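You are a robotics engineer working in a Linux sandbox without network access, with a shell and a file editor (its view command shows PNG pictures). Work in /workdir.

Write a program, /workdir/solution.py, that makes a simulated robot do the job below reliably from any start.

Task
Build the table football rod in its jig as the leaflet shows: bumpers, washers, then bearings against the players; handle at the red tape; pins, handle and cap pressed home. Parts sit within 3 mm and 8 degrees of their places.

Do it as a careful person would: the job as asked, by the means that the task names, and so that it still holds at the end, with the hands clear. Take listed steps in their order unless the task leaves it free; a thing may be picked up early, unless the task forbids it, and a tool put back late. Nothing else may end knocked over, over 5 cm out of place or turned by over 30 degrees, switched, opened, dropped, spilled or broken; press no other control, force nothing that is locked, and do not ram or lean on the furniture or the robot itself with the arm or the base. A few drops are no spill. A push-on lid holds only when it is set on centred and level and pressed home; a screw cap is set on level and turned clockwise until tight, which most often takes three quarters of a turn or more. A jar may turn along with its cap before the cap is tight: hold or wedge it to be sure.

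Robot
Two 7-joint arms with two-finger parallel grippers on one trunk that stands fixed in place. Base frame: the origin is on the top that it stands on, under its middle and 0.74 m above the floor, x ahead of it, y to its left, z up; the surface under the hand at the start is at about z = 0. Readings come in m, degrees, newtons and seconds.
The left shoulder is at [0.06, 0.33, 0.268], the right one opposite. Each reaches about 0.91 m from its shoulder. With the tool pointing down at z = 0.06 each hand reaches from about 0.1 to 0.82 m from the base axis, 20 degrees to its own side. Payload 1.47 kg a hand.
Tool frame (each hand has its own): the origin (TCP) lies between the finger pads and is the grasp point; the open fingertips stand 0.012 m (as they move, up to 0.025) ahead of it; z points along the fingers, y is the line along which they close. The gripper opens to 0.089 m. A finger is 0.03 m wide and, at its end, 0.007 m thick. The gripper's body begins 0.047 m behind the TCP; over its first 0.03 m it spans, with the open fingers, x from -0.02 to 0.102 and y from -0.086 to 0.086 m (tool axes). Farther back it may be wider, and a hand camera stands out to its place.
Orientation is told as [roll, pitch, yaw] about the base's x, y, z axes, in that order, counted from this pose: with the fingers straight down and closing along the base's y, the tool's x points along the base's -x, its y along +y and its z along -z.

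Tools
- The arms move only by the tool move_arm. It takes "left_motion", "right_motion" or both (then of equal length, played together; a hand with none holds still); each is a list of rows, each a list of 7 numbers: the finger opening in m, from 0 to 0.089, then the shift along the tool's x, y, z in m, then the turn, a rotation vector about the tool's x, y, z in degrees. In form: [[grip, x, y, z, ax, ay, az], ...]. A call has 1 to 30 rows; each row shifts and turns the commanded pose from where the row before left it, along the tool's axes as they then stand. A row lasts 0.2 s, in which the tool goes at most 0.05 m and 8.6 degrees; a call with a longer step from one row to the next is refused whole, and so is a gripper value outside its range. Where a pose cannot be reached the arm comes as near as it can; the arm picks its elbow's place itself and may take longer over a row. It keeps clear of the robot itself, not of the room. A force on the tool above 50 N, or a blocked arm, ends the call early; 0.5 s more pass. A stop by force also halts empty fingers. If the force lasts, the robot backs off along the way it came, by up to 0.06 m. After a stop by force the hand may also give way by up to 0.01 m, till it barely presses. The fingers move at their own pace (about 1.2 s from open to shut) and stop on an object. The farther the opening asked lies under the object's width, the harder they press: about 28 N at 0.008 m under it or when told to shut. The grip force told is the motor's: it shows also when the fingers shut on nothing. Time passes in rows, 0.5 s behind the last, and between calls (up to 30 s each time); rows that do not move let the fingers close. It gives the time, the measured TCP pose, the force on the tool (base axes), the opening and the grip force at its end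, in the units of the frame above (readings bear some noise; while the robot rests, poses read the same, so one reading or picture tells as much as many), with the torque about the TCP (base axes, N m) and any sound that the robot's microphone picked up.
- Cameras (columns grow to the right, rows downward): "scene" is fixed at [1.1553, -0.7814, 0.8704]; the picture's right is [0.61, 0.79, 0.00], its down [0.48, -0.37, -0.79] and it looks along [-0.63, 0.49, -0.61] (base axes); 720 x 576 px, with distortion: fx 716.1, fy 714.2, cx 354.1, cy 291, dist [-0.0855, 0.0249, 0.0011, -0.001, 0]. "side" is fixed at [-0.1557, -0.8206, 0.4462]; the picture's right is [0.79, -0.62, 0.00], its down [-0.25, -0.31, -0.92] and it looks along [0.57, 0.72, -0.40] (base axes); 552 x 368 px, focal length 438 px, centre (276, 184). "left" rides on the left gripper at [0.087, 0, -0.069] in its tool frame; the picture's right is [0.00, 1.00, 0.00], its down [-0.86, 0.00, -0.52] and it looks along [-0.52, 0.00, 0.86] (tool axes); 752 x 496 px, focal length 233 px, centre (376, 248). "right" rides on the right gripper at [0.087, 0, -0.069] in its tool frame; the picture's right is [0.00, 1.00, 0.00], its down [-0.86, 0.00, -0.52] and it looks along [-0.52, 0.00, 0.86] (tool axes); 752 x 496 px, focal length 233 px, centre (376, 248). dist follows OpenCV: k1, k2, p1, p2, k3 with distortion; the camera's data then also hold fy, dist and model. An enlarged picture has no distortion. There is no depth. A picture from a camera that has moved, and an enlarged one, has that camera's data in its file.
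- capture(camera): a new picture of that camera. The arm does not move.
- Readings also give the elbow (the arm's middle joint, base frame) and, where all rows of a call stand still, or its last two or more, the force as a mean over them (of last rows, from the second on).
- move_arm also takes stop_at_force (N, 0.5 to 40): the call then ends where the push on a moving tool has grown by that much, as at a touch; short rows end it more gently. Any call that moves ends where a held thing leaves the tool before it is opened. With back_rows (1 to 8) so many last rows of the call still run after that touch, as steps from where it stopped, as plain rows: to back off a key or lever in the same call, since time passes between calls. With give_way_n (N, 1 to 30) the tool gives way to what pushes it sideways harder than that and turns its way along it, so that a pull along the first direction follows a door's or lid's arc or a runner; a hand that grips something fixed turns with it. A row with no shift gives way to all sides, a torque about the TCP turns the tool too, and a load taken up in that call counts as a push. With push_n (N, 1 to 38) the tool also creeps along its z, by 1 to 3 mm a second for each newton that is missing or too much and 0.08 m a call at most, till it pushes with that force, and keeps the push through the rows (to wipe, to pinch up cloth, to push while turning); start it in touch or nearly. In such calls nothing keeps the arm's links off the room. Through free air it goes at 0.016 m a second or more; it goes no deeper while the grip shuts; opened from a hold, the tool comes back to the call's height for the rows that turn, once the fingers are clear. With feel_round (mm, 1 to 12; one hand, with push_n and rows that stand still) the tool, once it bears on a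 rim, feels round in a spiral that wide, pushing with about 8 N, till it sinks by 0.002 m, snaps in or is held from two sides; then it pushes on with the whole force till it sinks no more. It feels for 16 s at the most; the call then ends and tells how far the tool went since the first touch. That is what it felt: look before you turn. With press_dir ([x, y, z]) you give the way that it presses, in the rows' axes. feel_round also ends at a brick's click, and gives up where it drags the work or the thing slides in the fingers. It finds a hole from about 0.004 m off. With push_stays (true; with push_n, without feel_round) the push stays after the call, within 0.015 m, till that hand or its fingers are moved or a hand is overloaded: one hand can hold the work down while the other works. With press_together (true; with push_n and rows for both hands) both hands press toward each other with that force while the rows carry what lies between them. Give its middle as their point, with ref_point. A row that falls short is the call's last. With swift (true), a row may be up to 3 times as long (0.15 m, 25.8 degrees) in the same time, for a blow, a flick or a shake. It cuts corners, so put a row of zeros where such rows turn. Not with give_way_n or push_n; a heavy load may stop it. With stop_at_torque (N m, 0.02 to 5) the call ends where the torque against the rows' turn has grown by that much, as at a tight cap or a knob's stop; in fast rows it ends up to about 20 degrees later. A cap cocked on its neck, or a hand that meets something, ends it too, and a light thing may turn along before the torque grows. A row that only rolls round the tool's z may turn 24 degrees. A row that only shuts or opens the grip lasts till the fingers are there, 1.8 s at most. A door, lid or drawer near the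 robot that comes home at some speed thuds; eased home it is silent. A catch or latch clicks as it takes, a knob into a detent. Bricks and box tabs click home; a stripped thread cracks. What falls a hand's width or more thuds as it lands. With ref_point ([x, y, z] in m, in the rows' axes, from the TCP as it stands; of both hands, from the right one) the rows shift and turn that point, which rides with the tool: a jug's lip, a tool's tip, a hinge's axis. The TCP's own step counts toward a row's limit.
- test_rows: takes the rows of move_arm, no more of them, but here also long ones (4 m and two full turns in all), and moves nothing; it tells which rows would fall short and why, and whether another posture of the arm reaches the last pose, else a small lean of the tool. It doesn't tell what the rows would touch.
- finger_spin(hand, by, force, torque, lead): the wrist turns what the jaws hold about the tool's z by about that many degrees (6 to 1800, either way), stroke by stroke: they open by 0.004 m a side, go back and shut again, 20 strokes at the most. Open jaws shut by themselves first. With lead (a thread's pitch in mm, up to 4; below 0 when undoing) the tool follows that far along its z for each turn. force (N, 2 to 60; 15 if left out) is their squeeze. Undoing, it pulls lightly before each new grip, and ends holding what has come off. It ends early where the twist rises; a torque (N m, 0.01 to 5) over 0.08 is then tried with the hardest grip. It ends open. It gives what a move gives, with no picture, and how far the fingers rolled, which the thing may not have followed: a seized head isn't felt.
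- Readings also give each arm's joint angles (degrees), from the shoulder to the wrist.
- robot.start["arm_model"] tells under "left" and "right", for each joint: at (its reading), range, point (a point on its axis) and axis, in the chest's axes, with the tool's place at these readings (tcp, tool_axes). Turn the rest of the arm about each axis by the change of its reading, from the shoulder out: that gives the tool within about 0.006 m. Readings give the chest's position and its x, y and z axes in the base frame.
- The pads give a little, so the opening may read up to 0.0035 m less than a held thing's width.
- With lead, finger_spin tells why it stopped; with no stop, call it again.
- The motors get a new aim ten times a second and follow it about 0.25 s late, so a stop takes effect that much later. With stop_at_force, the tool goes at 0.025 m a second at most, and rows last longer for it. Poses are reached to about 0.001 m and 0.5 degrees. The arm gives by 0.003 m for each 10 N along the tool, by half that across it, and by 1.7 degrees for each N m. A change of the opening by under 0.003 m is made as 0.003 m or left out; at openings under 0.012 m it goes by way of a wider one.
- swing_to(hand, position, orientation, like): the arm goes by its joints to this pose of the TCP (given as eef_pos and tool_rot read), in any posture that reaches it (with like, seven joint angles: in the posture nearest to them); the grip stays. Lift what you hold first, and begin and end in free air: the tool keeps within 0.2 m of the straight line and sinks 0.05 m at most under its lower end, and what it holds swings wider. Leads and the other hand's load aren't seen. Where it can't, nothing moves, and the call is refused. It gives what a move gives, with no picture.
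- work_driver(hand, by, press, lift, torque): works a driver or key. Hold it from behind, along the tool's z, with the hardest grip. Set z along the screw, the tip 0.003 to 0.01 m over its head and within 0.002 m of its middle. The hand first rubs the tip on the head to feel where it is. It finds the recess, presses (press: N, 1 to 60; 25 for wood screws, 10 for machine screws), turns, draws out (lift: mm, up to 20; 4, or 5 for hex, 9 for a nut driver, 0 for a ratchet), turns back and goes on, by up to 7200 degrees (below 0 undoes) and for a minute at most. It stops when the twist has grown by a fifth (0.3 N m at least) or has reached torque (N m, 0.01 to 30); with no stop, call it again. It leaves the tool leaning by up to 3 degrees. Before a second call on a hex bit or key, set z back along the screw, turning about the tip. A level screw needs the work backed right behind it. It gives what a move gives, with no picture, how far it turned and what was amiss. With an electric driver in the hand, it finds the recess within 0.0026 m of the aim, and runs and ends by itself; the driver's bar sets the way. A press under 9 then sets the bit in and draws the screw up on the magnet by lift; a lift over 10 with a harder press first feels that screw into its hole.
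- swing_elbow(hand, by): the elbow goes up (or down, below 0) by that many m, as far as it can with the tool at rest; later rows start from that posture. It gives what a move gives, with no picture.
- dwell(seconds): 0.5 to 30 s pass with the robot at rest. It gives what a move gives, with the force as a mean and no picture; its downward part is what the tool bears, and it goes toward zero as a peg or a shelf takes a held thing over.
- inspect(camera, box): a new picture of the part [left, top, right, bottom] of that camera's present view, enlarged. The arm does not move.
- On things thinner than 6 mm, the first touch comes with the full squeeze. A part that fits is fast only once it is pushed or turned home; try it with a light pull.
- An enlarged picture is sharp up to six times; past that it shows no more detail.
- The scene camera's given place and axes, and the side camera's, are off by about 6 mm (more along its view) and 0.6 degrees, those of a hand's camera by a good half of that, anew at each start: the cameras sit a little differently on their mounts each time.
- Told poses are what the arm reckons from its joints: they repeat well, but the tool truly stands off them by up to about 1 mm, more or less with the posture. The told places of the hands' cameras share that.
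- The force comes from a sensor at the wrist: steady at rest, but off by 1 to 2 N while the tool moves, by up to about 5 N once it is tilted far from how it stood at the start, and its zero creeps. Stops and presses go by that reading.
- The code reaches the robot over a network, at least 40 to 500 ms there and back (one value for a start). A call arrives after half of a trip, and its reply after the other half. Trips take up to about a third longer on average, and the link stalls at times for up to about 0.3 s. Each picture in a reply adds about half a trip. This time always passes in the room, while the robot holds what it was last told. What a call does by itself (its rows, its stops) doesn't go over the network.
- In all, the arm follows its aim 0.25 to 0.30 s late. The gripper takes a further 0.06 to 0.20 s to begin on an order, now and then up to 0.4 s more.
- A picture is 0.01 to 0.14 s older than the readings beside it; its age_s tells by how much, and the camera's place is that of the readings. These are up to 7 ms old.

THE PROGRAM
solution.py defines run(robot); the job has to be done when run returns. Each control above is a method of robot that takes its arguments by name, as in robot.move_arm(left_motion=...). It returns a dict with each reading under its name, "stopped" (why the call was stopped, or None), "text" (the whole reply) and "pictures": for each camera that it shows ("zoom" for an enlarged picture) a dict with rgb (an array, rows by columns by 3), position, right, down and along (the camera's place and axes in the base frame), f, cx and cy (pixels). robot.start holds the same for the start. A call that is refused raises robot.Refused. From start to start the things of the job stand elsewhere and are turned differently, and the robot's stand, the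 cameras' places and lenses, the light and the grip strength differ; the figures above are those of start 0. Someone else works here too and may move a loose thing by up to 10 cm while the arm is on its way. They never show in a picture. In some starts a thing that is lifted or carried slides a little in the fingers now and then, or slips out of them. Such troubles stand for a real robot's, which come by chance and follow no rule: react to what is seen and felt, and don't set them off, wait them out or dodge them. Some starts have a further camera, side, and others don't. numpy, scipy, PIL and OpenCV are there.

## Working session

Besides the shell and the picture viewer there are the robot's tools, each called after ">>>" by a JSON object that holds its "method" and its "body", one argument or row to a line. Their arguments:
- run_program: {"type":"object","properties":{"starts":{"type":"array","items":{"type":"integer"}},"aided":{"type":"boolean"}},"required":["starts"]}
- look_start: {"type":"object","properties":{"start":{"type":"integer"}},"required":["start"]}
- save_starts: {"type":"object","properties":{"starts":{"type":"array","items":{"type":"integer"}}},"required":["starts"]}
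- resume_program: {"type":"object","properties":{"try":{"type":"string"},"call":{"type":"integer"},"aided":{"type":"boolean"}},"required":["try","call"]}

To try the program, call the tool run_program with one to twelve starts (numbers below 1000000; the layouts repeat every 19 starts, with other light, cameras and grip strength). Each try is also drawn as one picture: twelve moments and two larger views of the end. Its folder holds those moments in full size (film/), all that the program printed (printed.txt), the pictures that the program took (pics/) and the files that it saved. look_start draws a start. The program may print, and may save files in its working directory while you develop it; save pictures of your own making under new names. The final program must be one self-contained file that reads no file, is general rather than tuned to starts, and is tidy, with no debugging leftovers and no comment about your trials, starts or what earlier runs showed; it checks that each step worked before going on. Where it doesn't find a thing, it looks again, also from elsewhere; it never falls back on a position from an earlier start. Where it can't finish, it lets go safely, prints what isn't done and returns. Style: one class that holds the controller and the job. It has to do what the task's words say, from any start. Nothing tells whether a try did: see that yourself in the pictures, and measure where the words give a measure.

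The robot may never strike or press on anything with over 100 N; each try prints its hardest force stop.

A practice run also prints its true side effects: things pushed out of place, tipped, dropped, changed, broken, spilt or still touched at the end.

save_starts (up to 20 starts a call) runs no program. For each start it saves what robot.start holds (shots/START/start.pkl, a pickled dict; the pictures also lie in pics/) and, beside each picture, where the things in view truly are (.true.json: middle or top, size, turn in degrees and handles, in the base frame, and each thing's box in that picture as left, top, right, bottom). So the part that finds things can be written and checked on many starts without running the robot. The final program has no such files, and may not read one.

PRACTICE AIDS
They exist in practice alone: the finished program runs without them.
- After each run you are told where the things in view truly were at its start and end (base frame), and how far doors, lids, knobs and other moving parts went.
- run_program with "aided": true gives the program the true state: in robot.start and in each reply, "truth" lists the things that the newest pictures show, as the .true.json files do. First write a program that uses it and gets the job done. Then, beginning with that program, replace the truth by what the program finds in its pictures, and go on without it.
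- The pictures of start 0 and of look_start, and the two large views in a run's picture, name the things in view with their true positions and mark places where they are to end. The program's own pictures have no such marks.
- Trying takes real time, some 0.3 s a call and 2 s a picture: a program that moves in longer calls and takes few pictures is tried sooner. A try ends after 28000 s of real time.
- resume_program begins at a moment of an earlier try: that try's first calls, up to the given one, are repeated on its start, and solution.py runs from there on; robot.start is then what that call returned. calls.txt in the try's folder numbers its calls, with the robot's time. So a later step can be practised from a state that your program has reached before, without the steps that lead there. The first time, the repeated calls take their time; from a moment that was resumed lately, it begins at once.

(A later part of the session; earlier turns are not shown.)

View /workdir/pics/m0.png

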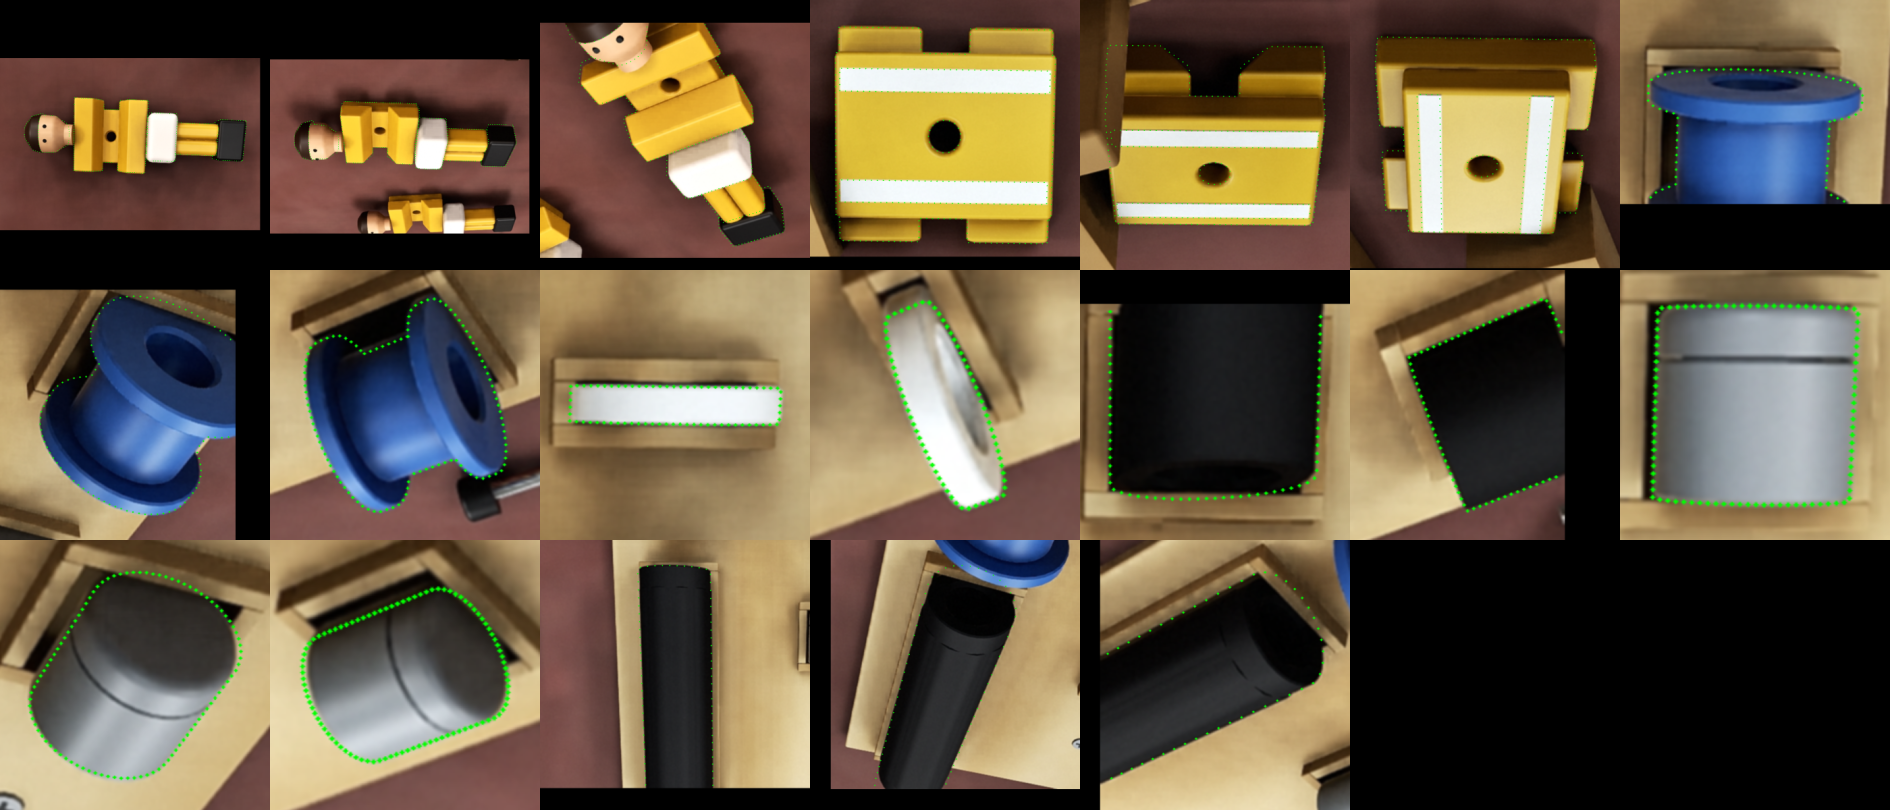

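```bash
cd /workdir && ls && wc -l src/* && cat src/a_head.py src/b_shapes.py
```

```text
__pycache__
build.sh
cal0_0.npy
cal0_1.npy
dev.py
dev_a.py
dev_collect.py
dev_r.py
kin.py
lg.sh
lib0.py
mont.py
off.py
pics
runs
shots
solution.py
src
start0
t1.py
t2.py
t3.py
t4.py
tr.py
v.py
  128 src/a_head.py
   92 src/b_shapes.py
  170 src/b_sight.py
  272 src/c_motion.py
  134 src/e_handling.py
  124 src/f_job.py
  920 total
"""Builds the table football rod in its jig with two arms and their hand cameras."""

from types import SimpleNamespace

import cv2
import numpy as np
from scipy.optimize import least_squares
from scipy.spatial import ConvexHull
from scipy.spatial.transform import Rotation

HANDS = ("left", "right")
SIDE = {"left": 1.0, "right": -1.0}
OTHER = {"left": "right", "right": "left"}
X, Y, Z = np.eye(3)
MM = 0.001
MAX_OPENING = 0.089


def unit(vector):
    return np.asarray(vector, float) / np.linalg.norm(vector)


def turn(axis, degrees):
    return Rotation.from_rotvec(np.multiply.outer(degrees, unit(axis)), degrees=True).as_matrix()


def heading(vector):
    return np.degrees(np.arctan2(vector[..., 1], vector[..., 0]))


def wrap(degrees, period=360.0):
    return (degrees + period / 2) % period - period / 2


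def attitude(yaw, pitch=0.0, roll=0.0):
    """Tool axes as columns. A positive pitch raises the camera's side of the hand."""
    return turn(Z, yaw) @ turn(Y, pitch) @ turn(X, roll) @ np.diag([-1.0, 1.0, -1.0])


def frame(position=(0.0, 0.0, 0.0), axes=np.eye(3)):
    """A pose, or a stack of them, as 4 by 4 matrices."""
    position = np.asarray(position, float)
    pose = np.zeros(np.broadcast_shapes(position.shape[:-1], axes.shape[:-2]) + (4, 4))
    pose[..., :3, :3], pose[..., :3, 3], pose[..., 3, 3] = axes, position, 1.0
    return pose


def spot(pose):
    return pose[..., :3, 3]


def axis(pose, index):
    return pose[..., :3, index]


def placed(pose, points):
    """Points of a frame, told in the frame that its pose is told in."""
    return np.asarray(points, float) @ np.swapaxes(pose[..., :3, :3], -1, -2) + (
        spot(pose)[..., None, :] if pose.ndim > 2 else spot(pose))


def inverse(pose):
    return np.linalg.inv(pose)


def shifted(pose, offset):
    return frame(offset) @ pose


def angle_between(first, second):
    return float(np.degrees(np.linalg.norm(Rotation.from_matrix(first[:3, :3].T @ second[:3, :3]).as_rotvec())))


def tip_reach(opening):
    """How far the fingertips stand ahead of the TCP at this opening."""
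    return float(np.interp(opening, [0.0, 0.016, 0.032, 0.045, 0.06, 0.089],
                           [0.0241, 0.0249, 0.0246, 0.0235, 0.021, 0.0122]))


def lattice(low, high, spacing):
    """Points on the faces of a box."""
    lines = [np.linspace(a, b, int(np.ceil(abs(b - a) / spacing)) + 1) for a, b in zip(low, high)]
    points = np.stack(np.meshgrid(*lines), -1).reshape(-1, 3)
    return points[(np.isclose(points, low) | np.isclose(points, high)).any(1)]


def hand_cloud(opening):
    """Points on the gripper in the tool frame, and the room that each of them needs."""
    half, tip = opening / 2 / MM, tip_reach(opening) / MM
    finger = [((-11, half, tip - 4), (11, half + 7, tip), 5, 0),
              ((-15, half, tip - 34), (15, half + 7, tip - 4), 8, 0),
              ((-9, half + 7, tip - 42), (9, half + 13.5, tip - 8), 9, 0),
              ((-14, half + 4, tip - 58), (14, half + 22, tip - 42), 14, 2),
              ((-16, 10, -47), (16, 52 + half * 0.6, tip - 58), 20, 3),
              ((-22, 10, -77), (30, 66 + half * 0.45, -47), 26, 4),
              ((30, 12, -100), (102, 46, -50), 25, 4),
              ((-43, 12, -150), (43, 45, -64), 29, 4)]
    points = [lattice(low, high, spacing) for low, high, spacing, _ in finger]
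    room = np.concatenate([np.full(len(part), row[3]) for part, row in zip(points, finger)])
    points = np.concatenate(points)
    return np.concatenate([points, points * [1, -1, 1]]) * MM, np.tile(room, 2) * MM


def project(view, points):
    local = (np.asarray(points, float) - spot(view.pose)) @ view.pose[:3, :3]
    return view.centre + view.f * local[..., :2] / np.maximum(local[..., 2:], 1e-4)


def sight(view, pixels):
    flat = (np.asarray(pixels, float) - view.centre) / view.f
    return np.concatenate([flat, np.ones_like(flat[..., :1])], -1) @ view.pose[:3, :3].T


def on_plane(view, pixels, origin, normal=Z):
    """Where the lines of sight meet a plane."""
    rays, eye = sight(view, pixels), spot(view.pose)
    return eye + rays * (((origin - eye) @ normal) / (rays @ normal))[..., None]


def twist(values):
    """The pose that a shift and a rotation vector stand for."""
    return frame(values[:3], Rotation.from_rotvec(values[3:]).as_matrix())


def told_pose(picture):
    axes = np.column_stack([picture["right"], picture["down"], picture["along"]])
    return frame(picture["position"], Rotation.from_matrix(axes).as_matrix())


def piece(colour, corners, solid=True):
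    """A convex piece of a drawing, from its corners in mm. Markings are not solid."""
    corners = np.array(corners, float) * MM
    return SimpleNamespace(colour=colour, corners=corners, solid=solid, low=corners.min(0), high=corners.max(0),
                           planes=np.unique(ConvexHull(corners).equations.round(7), axis=0))


def block(colour, x, y, z, solid=True):
    x, y, z = [(-side, side) if np.isscalar(side) else side for side in (x, y, z)]
    return piece(colour, [(a, b, c) for a in x for b in y for c in z], solid)


def circle(radius, count=28):
    angles = np.linspace(0.0, 2 * np.pi, count, endpoint=False)
    return radius * np.column_stack([np.cos(angles), np.sin(angles)])


def turned(colour, profile, z=0.0, y=0.0, solid=True):
    """A piece that is round about x, from pairs of x and radius."""
    return piece(colour, [(x, y + a, z + b) for x, radius in profile for a, b in circle(radius)], solid)


def dot(colour, x, y, z, radius):
    return piece(colour, [(x + a, y + b, z + c) for a, b in circle(radius, 20) for c in (-0.1, 0.1)], False)


def jaws(profile):
    """The two halves of a V block, from pairs of x and z."""
    return [piece("yellow", [(sign * x, y, z) for x, z in profile for y in (-20, 20)]) for sign in (-1, 1)]


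# The kit. Players and chests have their origin under the pin hole and x toward the head; round parts
# have x along their axis, toward the pin's point and toward the mouth of the cap and of the handle.
PITCH = 0.170
STATIONS = (-170, 0, 170)
SCREWS = np.array([(x, y, 12.0) for x in (-62.0, 38.0) for y in (-85.0, 85.0)]) * MM
DRAWINGS = {
    "player": [block("yellow", 20, 15, (0, 6.5)), *jaws([(4.2, 6), (4.2, 8.4), (9.8, 14), (20, 14), (20, 6)]),
               dot("black", 0, 0, 6.5, 2.8), block("white", (-36, -20.5), 13, (5, 23)),
               block("yellow", (-58, -36), 8.5, (10, 18)), block("black", (-73, -58), 11, (4, 26)),
               turned("skin", [(25, 6), (31, 10), (38, 10.5)], 15),
               turned("hair", [(38, 10.5), (42, 9), (45, 4)], 15)],
    "chest": [*jaws([(4.2, 8), (4.2, 5.6), (9.8, 0), (20, 0), (20, 8)]), block("yellow", 20, 15, (8, 14)),
              dot("black", 0, 0, 14, 3), block("white", 19, (8, 12), (13.9, 14.1), False),
              block("white", 19, (-12, -8), (13.9, 14.1), False)],
    "pin": [turned("black", [(-4, 6), (4, 6)]), turned("steel", [(4, 2.1), (31, 2.1), (33, 1.2)])],
    "bumper": [turned("black", [(-11, 13), (11, 13)])],
    "washer": [turned("white", [(-2.5, 14.5), (2.5, 14.5)])],
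    "bearing": [turned("blue", [(-14, 19.5), (-11, 19.5)]), turned("blue", [(-11, 14), (11, 14)]),
                turned("blue", [(11, 19.5), (14, 19.5)])],
    "cap": [turned("grey", [(-11, 11), (11, 11)])],
    "handle": [turned("black", [(-60, 15), (60, 15)])],
    "rod": [turned("steel", [(x, 7.9), (x + 55, 7.9)]) for x in range(-440, 440, 55)]
           + [turned("red", [(-365, 8.1), (-345, 8.1)], solid=False)]
           + [dot("black", x, 0, 7.9, 2.6) for x in STATIONS],
    "rest": [block("wood", 20, 25, (0, 12)), block("wood", 14, 10, (12, 28))],
    "jig": [block("wood", (-73, 60), 215, (0, 12))]
           + [block("wood", 24, (y - 19, y + 19), (12, 30)) for y in STATIONS]
           + [block("wood", (51, 59), (y - 10, y + 10), (12, 47)) for y in STATIONS],
    "screw": [dot("screw", 0, 0, 0, 4)],
    "tray": [block("wood", 66, 142, (0, 6))],
    "pin block": [block("wood", 14, 60, (0, 25))],
    "dish": [block("white", 35, 35, (0, 25)), block("white", 12, 12, (25, 38))],
    "leaflet": [piece("white", [(x, y, z) for x, z in ((0, 0), (148, 264), (148, 0)) for y in (-208, 208)])],
}
COLOURS = {"table": (115, 72, 70), "wood": (190, 150, 90), "yellow": (215, 180, 45), "white": (225, 225, 225),
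           "black": (24, 21, 21), "blue": (50, 90, 170), "grey": (130, 130, 133), "steel": (150, 145, 145),
           "screw": (150, 150, 155), "skin": (225, 175, 140), "hair": (55, 38, 32), "red": (200, 40, 35)}

# Ways to take a part that lies with its x level: the closing line's turn from its y, its width there,
# the height of the gripped spot, how far the tips pass it, the least height of the tips over the
# table (all mm), the hand's pitches, a demerit, and whether the part then sits exactly in the jaws.
LEANS = (0, -15, 15, -30, 30)
GRIPS = {
    "player": [(0, 40, 10, 7, 1.5, LEANS, 0.0, True)],
    "chest": [(0, 30, 12, 3.2, 8.8, (0,), 0.0, True), (0, 40, 5, 4, 1, LEANS, 0.1, False),
              (90, 40, 7, 5, 1, LEANS, 0.1, False)],
    "pin": [(0, 12, 0, 5, 0.8, (-8, 0, -15), 0.0, True), (0, 12, 0, 5, 0.8, (15, 25, -25), 0.1, False),
            (25, 12, 0, 5, 0.8, (0, 15, -15, 25, -25), 0.2, False),
            (-25, 12, 0, 5, 0.8, (0, 15, -15, 25, -25), 0.2, False)],
    "bumper": [(0, 26, 0, 6, 1.5, LEANS, 0.0, True)],
    "washer": [(0, 29, 0, 7, 1.5, LEANS, 0.0, True)],
    "bearing": [(0, 39, 0, 9, 1.5, LEANS, 0.0, True)],
    "cap": [(0, 22, 0, 5, 1.5, LEANS, 0.0, True)],
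    "handle": [(0, 30, 0, 7, 1.5, LEANS, 0.0, True)],
}
REST_HEIGHT = {"player": 0, "chest": 0, "pin": 6, "bumper": 13, "washer": 14.5, "bearing": 19.5, "cap": 11,
               "handle": 15}
SQUEEZE = {"bumper": 0.003}
HOVER = 0.05
```

```bash
cd /workdir && cat src/b_sight.py src/c_motion.py
```

```text
def tone(rgb):
    """Brightness and two hues on a log scale, on which light and colour cast only add a constant."""
    mix = np.array([[0.2, 1.0, 0.0], [0.2, -1.0, 1.0], [0.2, 0.0, -1.0]], np.float32)
    return np.log(np.asarray(rgb, np.float32) + 10.0) @ mix


TONES = {name: tone(rgb) for name, rgb in COLOURS.items()}


def likeness(seen, expected):
    """1 where a contrast is the expected one, 0 where there is none, below 0 where it is opposite."""
    return 2.0 * (seen * expected).sum(-1) / ((seen ** 2).sum(-1) + (expected ** 2).sum(-1) + 1e-6)


def sample(image, pixels):
    flat = pixels.reshape(pixels.shape[0], -1, 2).astype(np.float32)
    values = cv2.remap(image, flat[..., 0], flat[..., 1], cv2.INTER_LINEAR, borderMode=cv2.BORDER_REPLICATE)
    return values.reshape(*pixels.shape[:-1], -1)


def depth_of(view, points):
    return (points - spot(view.pose)) @ axis(view.pose, 2)


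def in_view(view, points, margin=2.0):
    pixels = project(view, points)
    return ((pixels > margin) & (pixels < view.size - margin)).all(-1) & (depth_of(view, points) > 0.02)


def first_hits(view, pixels, solids):
    """Which of the solids, pairs of a pose and a piece, each line of sight meets first; -1 for none."""
    rays, eye = sight(view, pixels), spot(view.pose)
    rays /= np.linalg.norm(rays, axis=1, keepdims=True)
    nearest, owner = np.full(len(rays), np.inf), np.full(len(rays), -1)
    for index, (pose, part) in enumerate(solids):
        middle = placed(pose, (part.low + part.high) / 2) - eye
        close = np.flatnonzero(middle @ middle - (rays @ middle) ** 2 < ((part.high - part.low) ** 2).sum() / 4)
        if len(close):
            normals = part.planes[:, :3] @ pose[:3, :3].T
            slopes = rays[close] @ normals.T + 1e-12
            ways = (normals @ (spot(pose) - eye) - part.planes[:, 3]) / slopes
            enter = np.where(slopes < 0, ways, 0.0).max(1)
            hit = (enter < np.where(slopes > 0, ways, np.inf).min(1)) & (enter < nearest[close])
            nearest[close[hit]], owner[close[hit]] = enter[hit], index
    return owner


def outline(view, kind, pose, scenery=()):
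    """The edges that a thing shows in a view: points in its frame, outward normals in the picture,
    pixels to the metre, and the contrasts across them for each ground that may lie behind."""
    pieces = DRAWINGS[kind]
    spacing = np.clip(np.linalg.norm(pieces[0].high - pieces[0].low) / 40, 0.0008, 0.005)
    points, normals, owners = [np.zeros((0, 3))], [np.zeros((0, 2))], [np.zeros(0, int)]
    for index, part in enumerate(pieces):
        corners = placed(pose, part.corners)
        if depth_of(view, corners).min() < 0.02:
            continue
        pixels = project(view, corners)
        ring = cv2.convexHull(pixels.astype(np.float32), returnPoints=False)[:, 0]
        after = np.roll(ring, -1)
        sides = pixels[after] - pixels[ring]
        lengths = np.linalg.norm(sides, axis=1) + 1e-9
        ends = np.cumsum(lengths)
        count = max(12, int(ends[-1] * depth_of(view, corners).mean() / view.f / spacing))
        along = (np.arange(count) + 0.5) * ends[-1] / count
        side = np.searchsorted(ends, along)
        share = ((ends[side] - along) / lengths[side])[:, None]
        points.append(part.corners[ring[side]] * share + part.corners[after[side]] * (1 - share))
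        normals.append(sides[side][:, ::-1] * [1, -1] / lengths[side, None])
        owners.append(np.full(count, index))
    points, normals, owners = map(np.concatenate, (points, normals, owners))
    shown = in_view(view, placed(pose, points))
    points, normals, owners = points[shown], normals[shown], owners[shown]
    pixels = project(view, placed(pose, points))
    scale = view.f / depth_of(view, placed(pose, points))
    solids = [(pose, part) for part in pieces] + list(scenery) + view.hidden
    step = normals * scale[:, None] * 0.0004
    inner, outer = first_hits(view, np.concatenate([pixels - step, pixels + step]), solids).reshape(2, -1)
    tones = np.array([TONES[part.colour] for _, part in solids] + [TONES["table"]])
    ground = np.where((outer < 0)[:, None], TONES["wood"], tones[outer])
    contrasts = tones[owners][:, None] - np.stack([tones[outer], ground], 1)
    kept = (inner == owners) & (outer < len(solids) - len(view.hidden)) & (np.linalg.norm(contrasts[:, 0], axis=1) > 0.2)
    return SimpleNamespace(points=points[kept], normals=normals[kept], scale=scale[kept], contrasts=contrasts[kept],
                           share=kept.sum() / max(1, kept.sum() + (~shown).sum()))


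def agreement(image, edges, pixels, across):
    """How well the picture shows the edges' contrasts at pixels, given as edges by trials by 2."""
    step = (edges.normals * np.maximum(1.2, across * edges.scale)[:, None])[:, None]
    seen = sample(image, pixels - step) - sample(image, pixels + step)
    return likeness(seen[:, :, None], edges.contrasts[:, None]).max(2)


def search(view, kind, poses, reach, scenery=()):
    """The best match among poses that are each shifted over the table by up to a reach."""
    line = np.arange(-reach, reach + 1e-6, 0.0015)
    shifts = np.stack(np.meshgrid(line, line, [0.0]), -1).reshape(-1, 3)
    best = -1.0, poses[0]
    for pose in poses:
        edges = outline(view, kind, pose, scenery)
        if len(edges.points) >= 10:
            moves = project(view, spot(pose) + shifts) - project(view, spot(pose))
            pixels = project(view, placed(pose, edges.points))[:, None] + moves
            scores = agreement(view.tones, edges, pixels, 0.0016).mean(0) * min(1.0, edges.share + 0.3)
            if scores.max() > best[0]:
                best = float(scores.max()), shifted(pose, shifts[scores.argmax()])
    return best


def trace(view, edges, pose, reach):
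    """Where the picture shows each edge, within a reach of its place, and how surely."""
    offsets = np.linspace(-reach, reach, 25)
    pixels = project(view, placed(pose, edges.points))[:, None] + (
        edges.normals * edges.scale[:, None])[:, None] * offsets[:, None]
    step = (edges.normals * np.maximum(0.8, 0.00025 * edges.scale)[:, None])[:, None]
    slope = np.linalg.norm(sample(view.smooth, pixels - step) - sample(view.smooth, pixels + step), axis=2)
    sure = np.maximum(agreement(view.tones, edges, pixels, 0.0008), 0.0)
    merit = np.sqrt(slope) * sure ** 2 * np.exp(-0.3 * (offsets / reach) ** 2)
    near = np.abs(offsets - offsets[merit.argmax(1)][:, None]) <= np.maximum(0.0005, 1.5 / edges.scale)[:, None]
    weights = near * slope ** 4 + 1e-9
    weights /= weights.sum(1, keepdims=True)
    return (pixels * weights[..., None]).sum(1), (sure * weights).sum(1)


def fit(views, kind, pose, spread, scenery=(), axes=np.eye(3), reach=0.003):
    """Fits a thing's pose to its edges in some views; returns the pose and a mark from 0 to 1.

    The spread tells how far it may be off along and about the axes, in mm and degrees."""
    sigma = np.array(spread, float) * ([MM] * 3 + [np.pi / 180] * 3)
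    pivot = frame(spot(pose), axes)
    values = np.zeros(6)

    def moved(values):
        return pivot @ twist(values * sigma) @ inverse(pivot) @ pose

    def misses(trial, found):
        return np.concatenate([((project(view, placed(trial, edges.points)) - pixels) * edges.normals).sum(1)
                               / edges.scale for view, edges, pixels, _ in found])

    for width in (reach, max(reach / 2, 0.0012), 0.0012):
        found = [(view, outline(view, kind, moved(values), scenery)) for view in views]
        found = [(view, edges, *trace(view, edges, moved(values), width)) for view, edges in found if len(edges.points)]
        if sum(len(edges.points) for _, edges, _, _ in found) < 10:
            return pose, 0.0
        sure = np.concatenate([row[3] for row in found])
        for _ in range(4):
            miss = misses(moved(values), found)
            slopes = np.column_stack([(misses(moved(values + 0.01 * step), found) - miss) / 0.01 if free else 0 * miss
                                      for step, free in zip(np.eye(6), sigma)])
            weights = sure ** 2 / (1.0 + (miss / (width / 3)) ** 2) * 12.0 / len(miss) / 0.0003 ** 2
            values -= np.linalg.solve(slopes.T * weights @ slopes + np.eye(6), slopes.T @ (weights * miss) + values)
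    loose = 0.0005 + 0.5 / np.concatenate([edges.scale for _, edges, _, _ in found])
    return moved(values), float(np.mean(sure / (1.0 + (misses(moved(values), found) / loose) ** 4)))


def finger_pieces(opening):
    """The fingers as they hide things from the hand's own camera."""
    half, tip = opening / 2 / MM, tip_reach(opening) / MM
    return [block("black", x, (sign * near, sign * far), z) for sign in (-1, 1) for x, near, far, z in (
        (15.5, half - 0.3, half + 7.5, (tip - 40, tip + 0.5)), (10, half, half + 14.5, (tip - 44, tip - 7)),
        (17, half + 1, half + 30, (tip - 70, tip - 34)))]


def make_view(picture, pose, hidden):
    smooth = cv2.GaussianBlur(picture["rgb"], (0, 0), 0.9).astype(np.float32)
    return SimpleNamespace(smooth=smooth, tones=tone(smooth), f=picture["f"], pose=pose, hidden=hidden,
                           centre=np.array([picture["cx"], picture["cy"]]) - 0.5,
                           size=np.array(smooth.shape[1::-1], float))


class RodBuilder:
    """Drives the robot and does the job. Lengths are in m, angles in degrees, forces in N."""

    def __init__(self, robot):
        self.robot = robot
        self.state = robot.start
        self.arms = robot.start["arm_model"]
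        self.chest = np.array(robot.start["chest position"])
        self.aim = {hand: self.pose(hand) for hand in HANDS}
        self.opening = {hand: min(MAX_OPENING, self.width(hand)) for hand in HANDS}
        self.shoulder = {hand: self.chest + self.arms[hand]["point"][0] for hand in HANDS}
        self.mount, self.lens = {}, {}
        for hand in HANDS:
            picture = robot.start["pictures"][hand]
            tool = frame(spot(self.pose(hand)), np.array(self.arms[hand]["tool_axes"]).T)
            self.mount[hand] = inverse(tool) @ told_pose(picture)
            self.lens[hand] = picture["f"], np.array([picture["cx"], picture["cy"]]), picture["rgb"].shape[1::-1]
        self.mount_error = {hand: np.eye(4) for hand in HANDS}
        self.things = []
        self.held = {hand: None for hand in HANDS}
        self.walls = [(frame([*self.chest[:2], 0.3]), np.array([0.045, 0.045, 0.3]))]
        for hand in HANDS:
            for yaw in (0.0, 30.0, 60.0):
                foot = self.shoulder[hand] * [1, 1, 0]
                self.walls.append((frame(foot, turn(Z, yaw)), np.array([0.047, 0.047, 0.33])))

    # ------------------------------------------------------------------ readings

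    def pose(self, hand):
        roll, pitch, yaw = self.state[hand + "_tool_rot"]
        return frame(self.state[hand + "_eef_pos"], attitude(yaw, pitch, roll))

    def joints(self, hand):
        return np.array(self.state[hand + "_joint angles"], float)

    def width(self, hand):
        return self.state[hand + "_grip_width"]

    def force(self, hand):
        return np.array(self.state[hand + "_contact_force"])

    # ------------------------------------------------------------------ kinematics and clearance

    def chain(self, hand, angles):
        """The tool's poses, and each joint's point and axis, for rows of joint angles."""
        arm = self.arms[hand]
        pose = frame(np.tile(self.chest, (len(angles), 1)))
        points, spins = [], []
        for point, spin, change in zip(arm["point"], arm["axis"], (angles - arm["at"]).T):
            points.append(placed(pose, [point])[:, 0])
            spins.append(pose[:, :3, :3] @ unit(spin))
            swing = turn(spin, change)
            pose = pose @ frame(point - swing @ point, swing)
        tool = Rotation.from_matrix(np.array(arm["tool_axes"]).T).as_matrix()
        return pose @ frame(arm["tcp"], tool), np.stack(points, 1), np.stack(spins, 1)

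    def postures(self, hand, poses, seeds=None):
        """Joint angles with the elbow up for tool poses, and the degrees left to the nearest stop."""
        if seeds is None:
            seeds = np.tile([0.0, 0.0, 0.0, 125.0, 0.0, 55.0, 0.0], (len(poses), 1))
            wrist = spot(poses) - 0.2 * axis(poses, 2) - self.shoulder[hand]
            seeds[:, 0] = heading(wrist) * self.arms[hand]["axis"][0][2]
            tool, _, spins = self.chain(hand, seeds)
            across = np.einsum("ni,ni->n", np.cross(axis(tool, 1), axis(poses, 1)), spins[:, 6])
            seeds[:, 6] = np.degrees(np.arctan2(across, np.einsum("ni,ni->n", axis(tool, 1), axis(poses, 1))))
        angles = np.array(seeds, float)
        low, high = np.array(self.arms[hand]["range"]).T
        for _ in range(30):
            tool, points, spins = self.chain(hand, angles)
            tilt = Rotation.from_matrix(poses[:, :3, :3] @ tool[:, :3, :3].swapaxes(1, 2)).as_rotvec()
            error = np.hstack([spot(poses) - spot(tool), 0.3 * tilt])
            lever = np.concatenate([np.cross(spins, spot(tool)[:, None] - points), 0.3 * spins], 2)
            solver = lever @ np.linalg.inv(lever.swapaxes(1, 2) @ lever + 1e-4 * np.eye(6))
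            wish = np.radians(angles) * [0, 0, -0.5, 0, 0, 0, 0]
            rest = error - np.einsum("nji,nj->ni", lever, wish)
            step = wish + np.einsum("nji,ni->nj", solver, rest)
            angles += np.degrees(step / np.maximum(1.0, np.abs(step).max(1, keepdims=True) / 0.4))
            angles[:, 6] = wrap(angles[:, 6])
            angles[:, :6] = np.clip(angles[:, :6], low[:6], high[:6])
        spare = np.minimum(angles - low, high - angles)
        spare[:, 3] = np.minimum(spare[:, 3], angles[:, 3] - 25.0)
        return angles, np.where(np.linalg.norm(error, axis=1) < 0.002, spare.min(1), -90.0)

    def boxes(self, skip=()):
        """Everything that stands in the room, as poses and half sizes."""
        loose = [thing for thing in self.things if not any(thing is other for other in skip)]
        return self.walls + [(thing.pose @ frame(span.mean(0)), (span[1] - span[0]) / 2)
                             for thing in loose for _, _, span in DRAWINGS[thing.kind]]

    def clearance(self, clouds, room, skip=(), enough=0.03):
        """How much more than its room each cloud of points keeps from the things in the room."""
        least = np.full(len(clouds), enough)
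        reach = enough + np.max(room)
        low, high = clouds.min(1) - reach, clouds.max(1) + reach
        for pose, half in self.boxes(skip):
            extent = np.abs(pose[:3, :3]) @ half
            near = ((spot(pose) + extent > low) & (spot(pose) - extent < high)).all(1)
            if near.any():
                outside = np.abs((clouds[near] - spot(pose)) @ pose[:3, :3]) - half
                distance = np.sqrt((np.maximum(outside, 0.0) ** 2).sum(2)) + np.minimum(outside.max(2), 0.0)
                least[near] = np.minimum(least[near], (distance - room).min(1))
        return least

    def arm_clearance(self, hand, angles, opening, skip=(), load=()):
        """The same for the forearm, the hand and points that the hand carries, table included."""
        tool, points, spins = self.chain(hand, angles)
        local, room = hand_cloud(opening)
        local = np.concatenate([local, np.reshape(load, (-1, 3))])
        room = np.concatenate([room, np.zeros(len(load))])
        elbow, wrist, flange = points[:, 3], points[:, 5], spot(tool) - 0.24 * axis(tool, 2)
        links = [elbow + (wrist - elbow) * share for share in np.linspace(0.3, 1.0, 7)]
        links += [flange, flange + 0.05 * axis(tool, 2), flange + 0.09 * axis(tool, 2)]
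        clouds = np.concatenate([placed(tool, local), np.stack(links, 1)], 1)
        room = np.concatenate([room, np.full(len(links), 0.058)])
        over_table = (clouds[:, :, 2] - room)[:, room > 0].min(1)
        return np.minimum(self.clearance(clouds, room, skip), over_table)

    def rate(self, hand, poses, opening, skip=(), ample=0.006):
        """Marks tool poses from 1 (roomy and well in reach) down to below 0 (not possible)."""
        angles, spare = self.postures(hand, poses)
        marks = np.minimum((spare - 4.0) / 14.0, 1.0)
        able = marks > 0
        if able.any():
            free = np.minimum(self.arm_clearance(hand, angles[able], opening, skip) / ample, 1.0)
            marks[able] = np.minimum(marks[able], free) * 0.8 + 0.1 * (marks[able] + free) * (free > 0)
        return marks

    # ------------------------------------------------------------------ moves

    def rows(self, hand, poses, step=0.04, least=1):
        """Rows that lead from the present aim through the poses, each along a straight line."""
        here, rows = self.aim[hand], []
        for goal in poses:
            change = inverse(here) @ goal
            spin = Rotation.from_matrix(change[:3, :3]).as_rotvec(degrees=True)
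            count = int(np.ceil(max(least, np.linalg.norm(spot(change)) / step, np.linalg.norm(spin) / 8.0)))
            for share in np.arange(count) / count:
                shift = Rotation.from_rotvec(-spin * share, degrees=True).apply(spot(change)) / count
                rows.append([self.opening[hand], *map(float, shift), *map(float, spin / count)])
            here = goal
        return rows

    def still(self, hand, count=1):
        return [[self.opening[hand]] + [0.0] * 6] * count

    def play(self, motions, **options):
        """Plays the rows of one or both hands. Returns False if they did not run to their end."""
        length = max(len(rows) for rows in motions.values())
        motions = {hand: rows + self.still(hand, length - len(rows)) for hand, rows in motions.items()}
        for start in range(0, length, 30):
            part = {hand: rows[start:start + 30] for hand, rows in motions.items()}
            self.state = self.robot.move_arm(**{hand + "_motion": rows for hand, rows in part.items()}, **options)
            cut = bool(self.state["stopped"]) or "out of reach" in self.state["text"]
            for hand, rows in part.items():
                before = after = self.aim[hand]
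                for row in rows:
                    after = after @ twist([*row[1:4], *np.radians(row[4:])])
                way = spot(after) - spot(before)
                if cut and "on the row's line" in self.state["text"] and np.linalg.norm(way) > 1e-6:
                    after = shifted(before, unit(way) * ((spot(self.pose(hand)) - spot(before)) @ unit(way)))
                elif cut or "push_n" in options or "give_way_n" in options:
                    after = self.pose(hand)
                self.aim[hand] = after
            if cut:
                return False
        return True

    def move(self, hand, pose, step=0.04, rest=0, **options):
        return self.play({hand: self.rows(hand, [pose], step) + self.still(hand, rest)}, **options)

    def shift(self, hand, offset, **options):
        return self.move(hand, shifted(self.aim[hand], offset), **options)

    def settle(self, hand, pose, within=0.0005):
        """Moves to a pose and takes out what the joints' friction leaves of the way."""
        self.move(hand, pose, step=0.02, rest=1)
        for _ in range(6):
            error = spot(pose) - spot(self.pose(hand))
            if np.linalg.norm(error) < within or np.linalg.norm(error) > 0.004:
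                break
            self.shift(hand, error * 0.5)

    def set_grip(self, hand, opening):
        self.opening[hand] = float(np.clip(opening, 0.0, MAX_OPENING))
        self.play({hand: self.still(hand)})

    def swing(self, hand, pose, angles):
        roll, pitch, yaw = Rotation.from_matrix(pose[:3, :3] @ np.diag([-1.0, 1.0, -1.0])).as_euler("xyz", degrees=True)
        self.state = self.robot.swing_to(hand=hand, position=spot(pose).tolist(),
                                         orientation=[roll, pitch, yaw], like=angles.tolist())
        self.aim[hand] = self.pose(hand) if self.state["stopped"] else pose
        return not self.state["stopped"]

    def route(self, hand, goal):
        """Postures that lead to a goal posture with the arm and its load clear of the room."""
        ends = np.array([self.joints(hand), goal])
        poses = self.chain(hand, ends)[0]
        load, skip = (), ()
        if self.held[hand]:
            thing, grasp = self.held[hand]
            load = placed(inverse(grasp), np.concatenate([lattice(*span, 0.03) for _, _, span in DRAWINGS[thing.kind]]))
            skip = (thing,)
        wanted = min(0.02, self.arm_clearance(hand, ends, self.opening[hand], skip, load).min() - 0.002)
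        best = -np.inf, None
        for rise, hub in ((0, 0), (0, 0.12), (0.04, 0), (0.04, 0.16), (0.1, 0), (0.08, 0.22), (0.15, 0.3)):
            stops = list(ends)
            if rise:
                raised, spare = self.postures(hand, shifted(poses, Z * rise), ends)
                stops[1:1] = list(raised[spare > 0])
            if hub:
                middle = ends.mean(0)[None]
                pose = self.chain(hand, middle)[0]
                outward = (spot(pose)[0] - self.shoulder[hand]) * [1, 1, 0]
                pose[0, :3, 3] += unit(outward) * (np.clip(np.linalg.norm(outward), 0.27, 0.42) - np.linalg.norm(outward))
                pose[0, 2, 3] = max(hub, spot(poses)[:, 2].mean())
                middle, spare = self.postures(hand, pose, middle)
                stops[len(stops) // 2:len(stops) // 2] = list(middle[spare > 0])
            way = np.concatenate([np.linspace(a, b, 3 + int(np.abs(b - a).max() / 4)) for a, b in zip(stops, stops[1:])])
            free = self.arm_clearance(hand, way, self.opening[hand], skip, load).min()
            if free > best[0]:
                best = free, stops
            if free >= wanted:
                break
        return best[1]

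    def travel(self, hand, pose):
        """Goes through free air to a pose, by the joints, in hops that stay near a checked path."""
        stops = self.route(hand, self.postures(hand, pose[None])[0][0])
        hops = []
        for first, last in zip(stops, stops[1:]):
            count = int(np.ceil(np.max(np.abs(last - first) / [50, 50, 50, 60, 90, 90, 170])))
            hops += list(np.linspace(first, last, max(count, 1) + 1)[1:])
        for angles, via in zip(hops, [*self.chain(hand, np.array(hops))[0][:-1], pose]):
            if not self.swing(hand, via, angles):
                return False
        return True

    def park(self, hand):
        pose = frame(self.shoulder[hand] * [1, 1, 0] + [0.12, SIDE[hand] * 0.27, 0.27], attitude(180 + SIDE[hand] * 60))
        if np.linalg.norm(spot(self.pose(hand)) - spot(pose)) > 0.02:
            self.travel(hand, pose)

    # ------------------------------------------------------------------ cameras

    def camera(self, hand, pose=None):
        """The whole view that the hand's camera has with the tool at a pose, without a picture."""
        f, centre, size = self.lens[hand]
        pose = self.pose(hand) if pose is None else pose
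        return SimpleNamespace(f=f, centre=centre - 0.5, size=np.array(size, float),
                               pose=pose @ self.mount[hand] @ self.mount_error[hand])

    def enlarge(self, hand, box):
        picture = self.robot.inspect(camera=hand, box=[int(round(edge)) for edge in box])["pictures"]["zoom"]
        return SimpleNamespace(hand=hand, rgb=picture["rgb"], f=picture["f"], told=told_pose(picture),
                               centre=np.array([picture["cx"], picture["cy"]]) - 0.5,
                               size=np.array(picture["rgb"].shape[1::-1], float),
                               pose=told_pose(picture) @ self.mount_error[hand])

    def snap(self, hand, point, span):
        """An enlarged picture of a region, span wide, round a point."""
        camera = self.camera(hand)
        depth = max((point - spot(camera.pose)) @ axis(camera.pose, 2), 0.03)
        half = np.minimum(max(40.0, camera.f * span / depth / 2), camera.size / 2)
        middle = np.clip(project(camera, point), half, camera.size - half)
        return self.enlarge(hand, [*(middle - half), *(middle + half)])

    def viewpoint(self, hand, point, distance, yaw, slant=0.0):
        """Tool poses whose camera sees a point from this far, slant degrees off the plumb line."""
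        axes = attitude(yaw, 12.0 - slant)
        line = axes @ turn(Y, -12.0) @ Z
        return frame(point - line * distance - axes @ spot(self.mount[hand]), axes)
```

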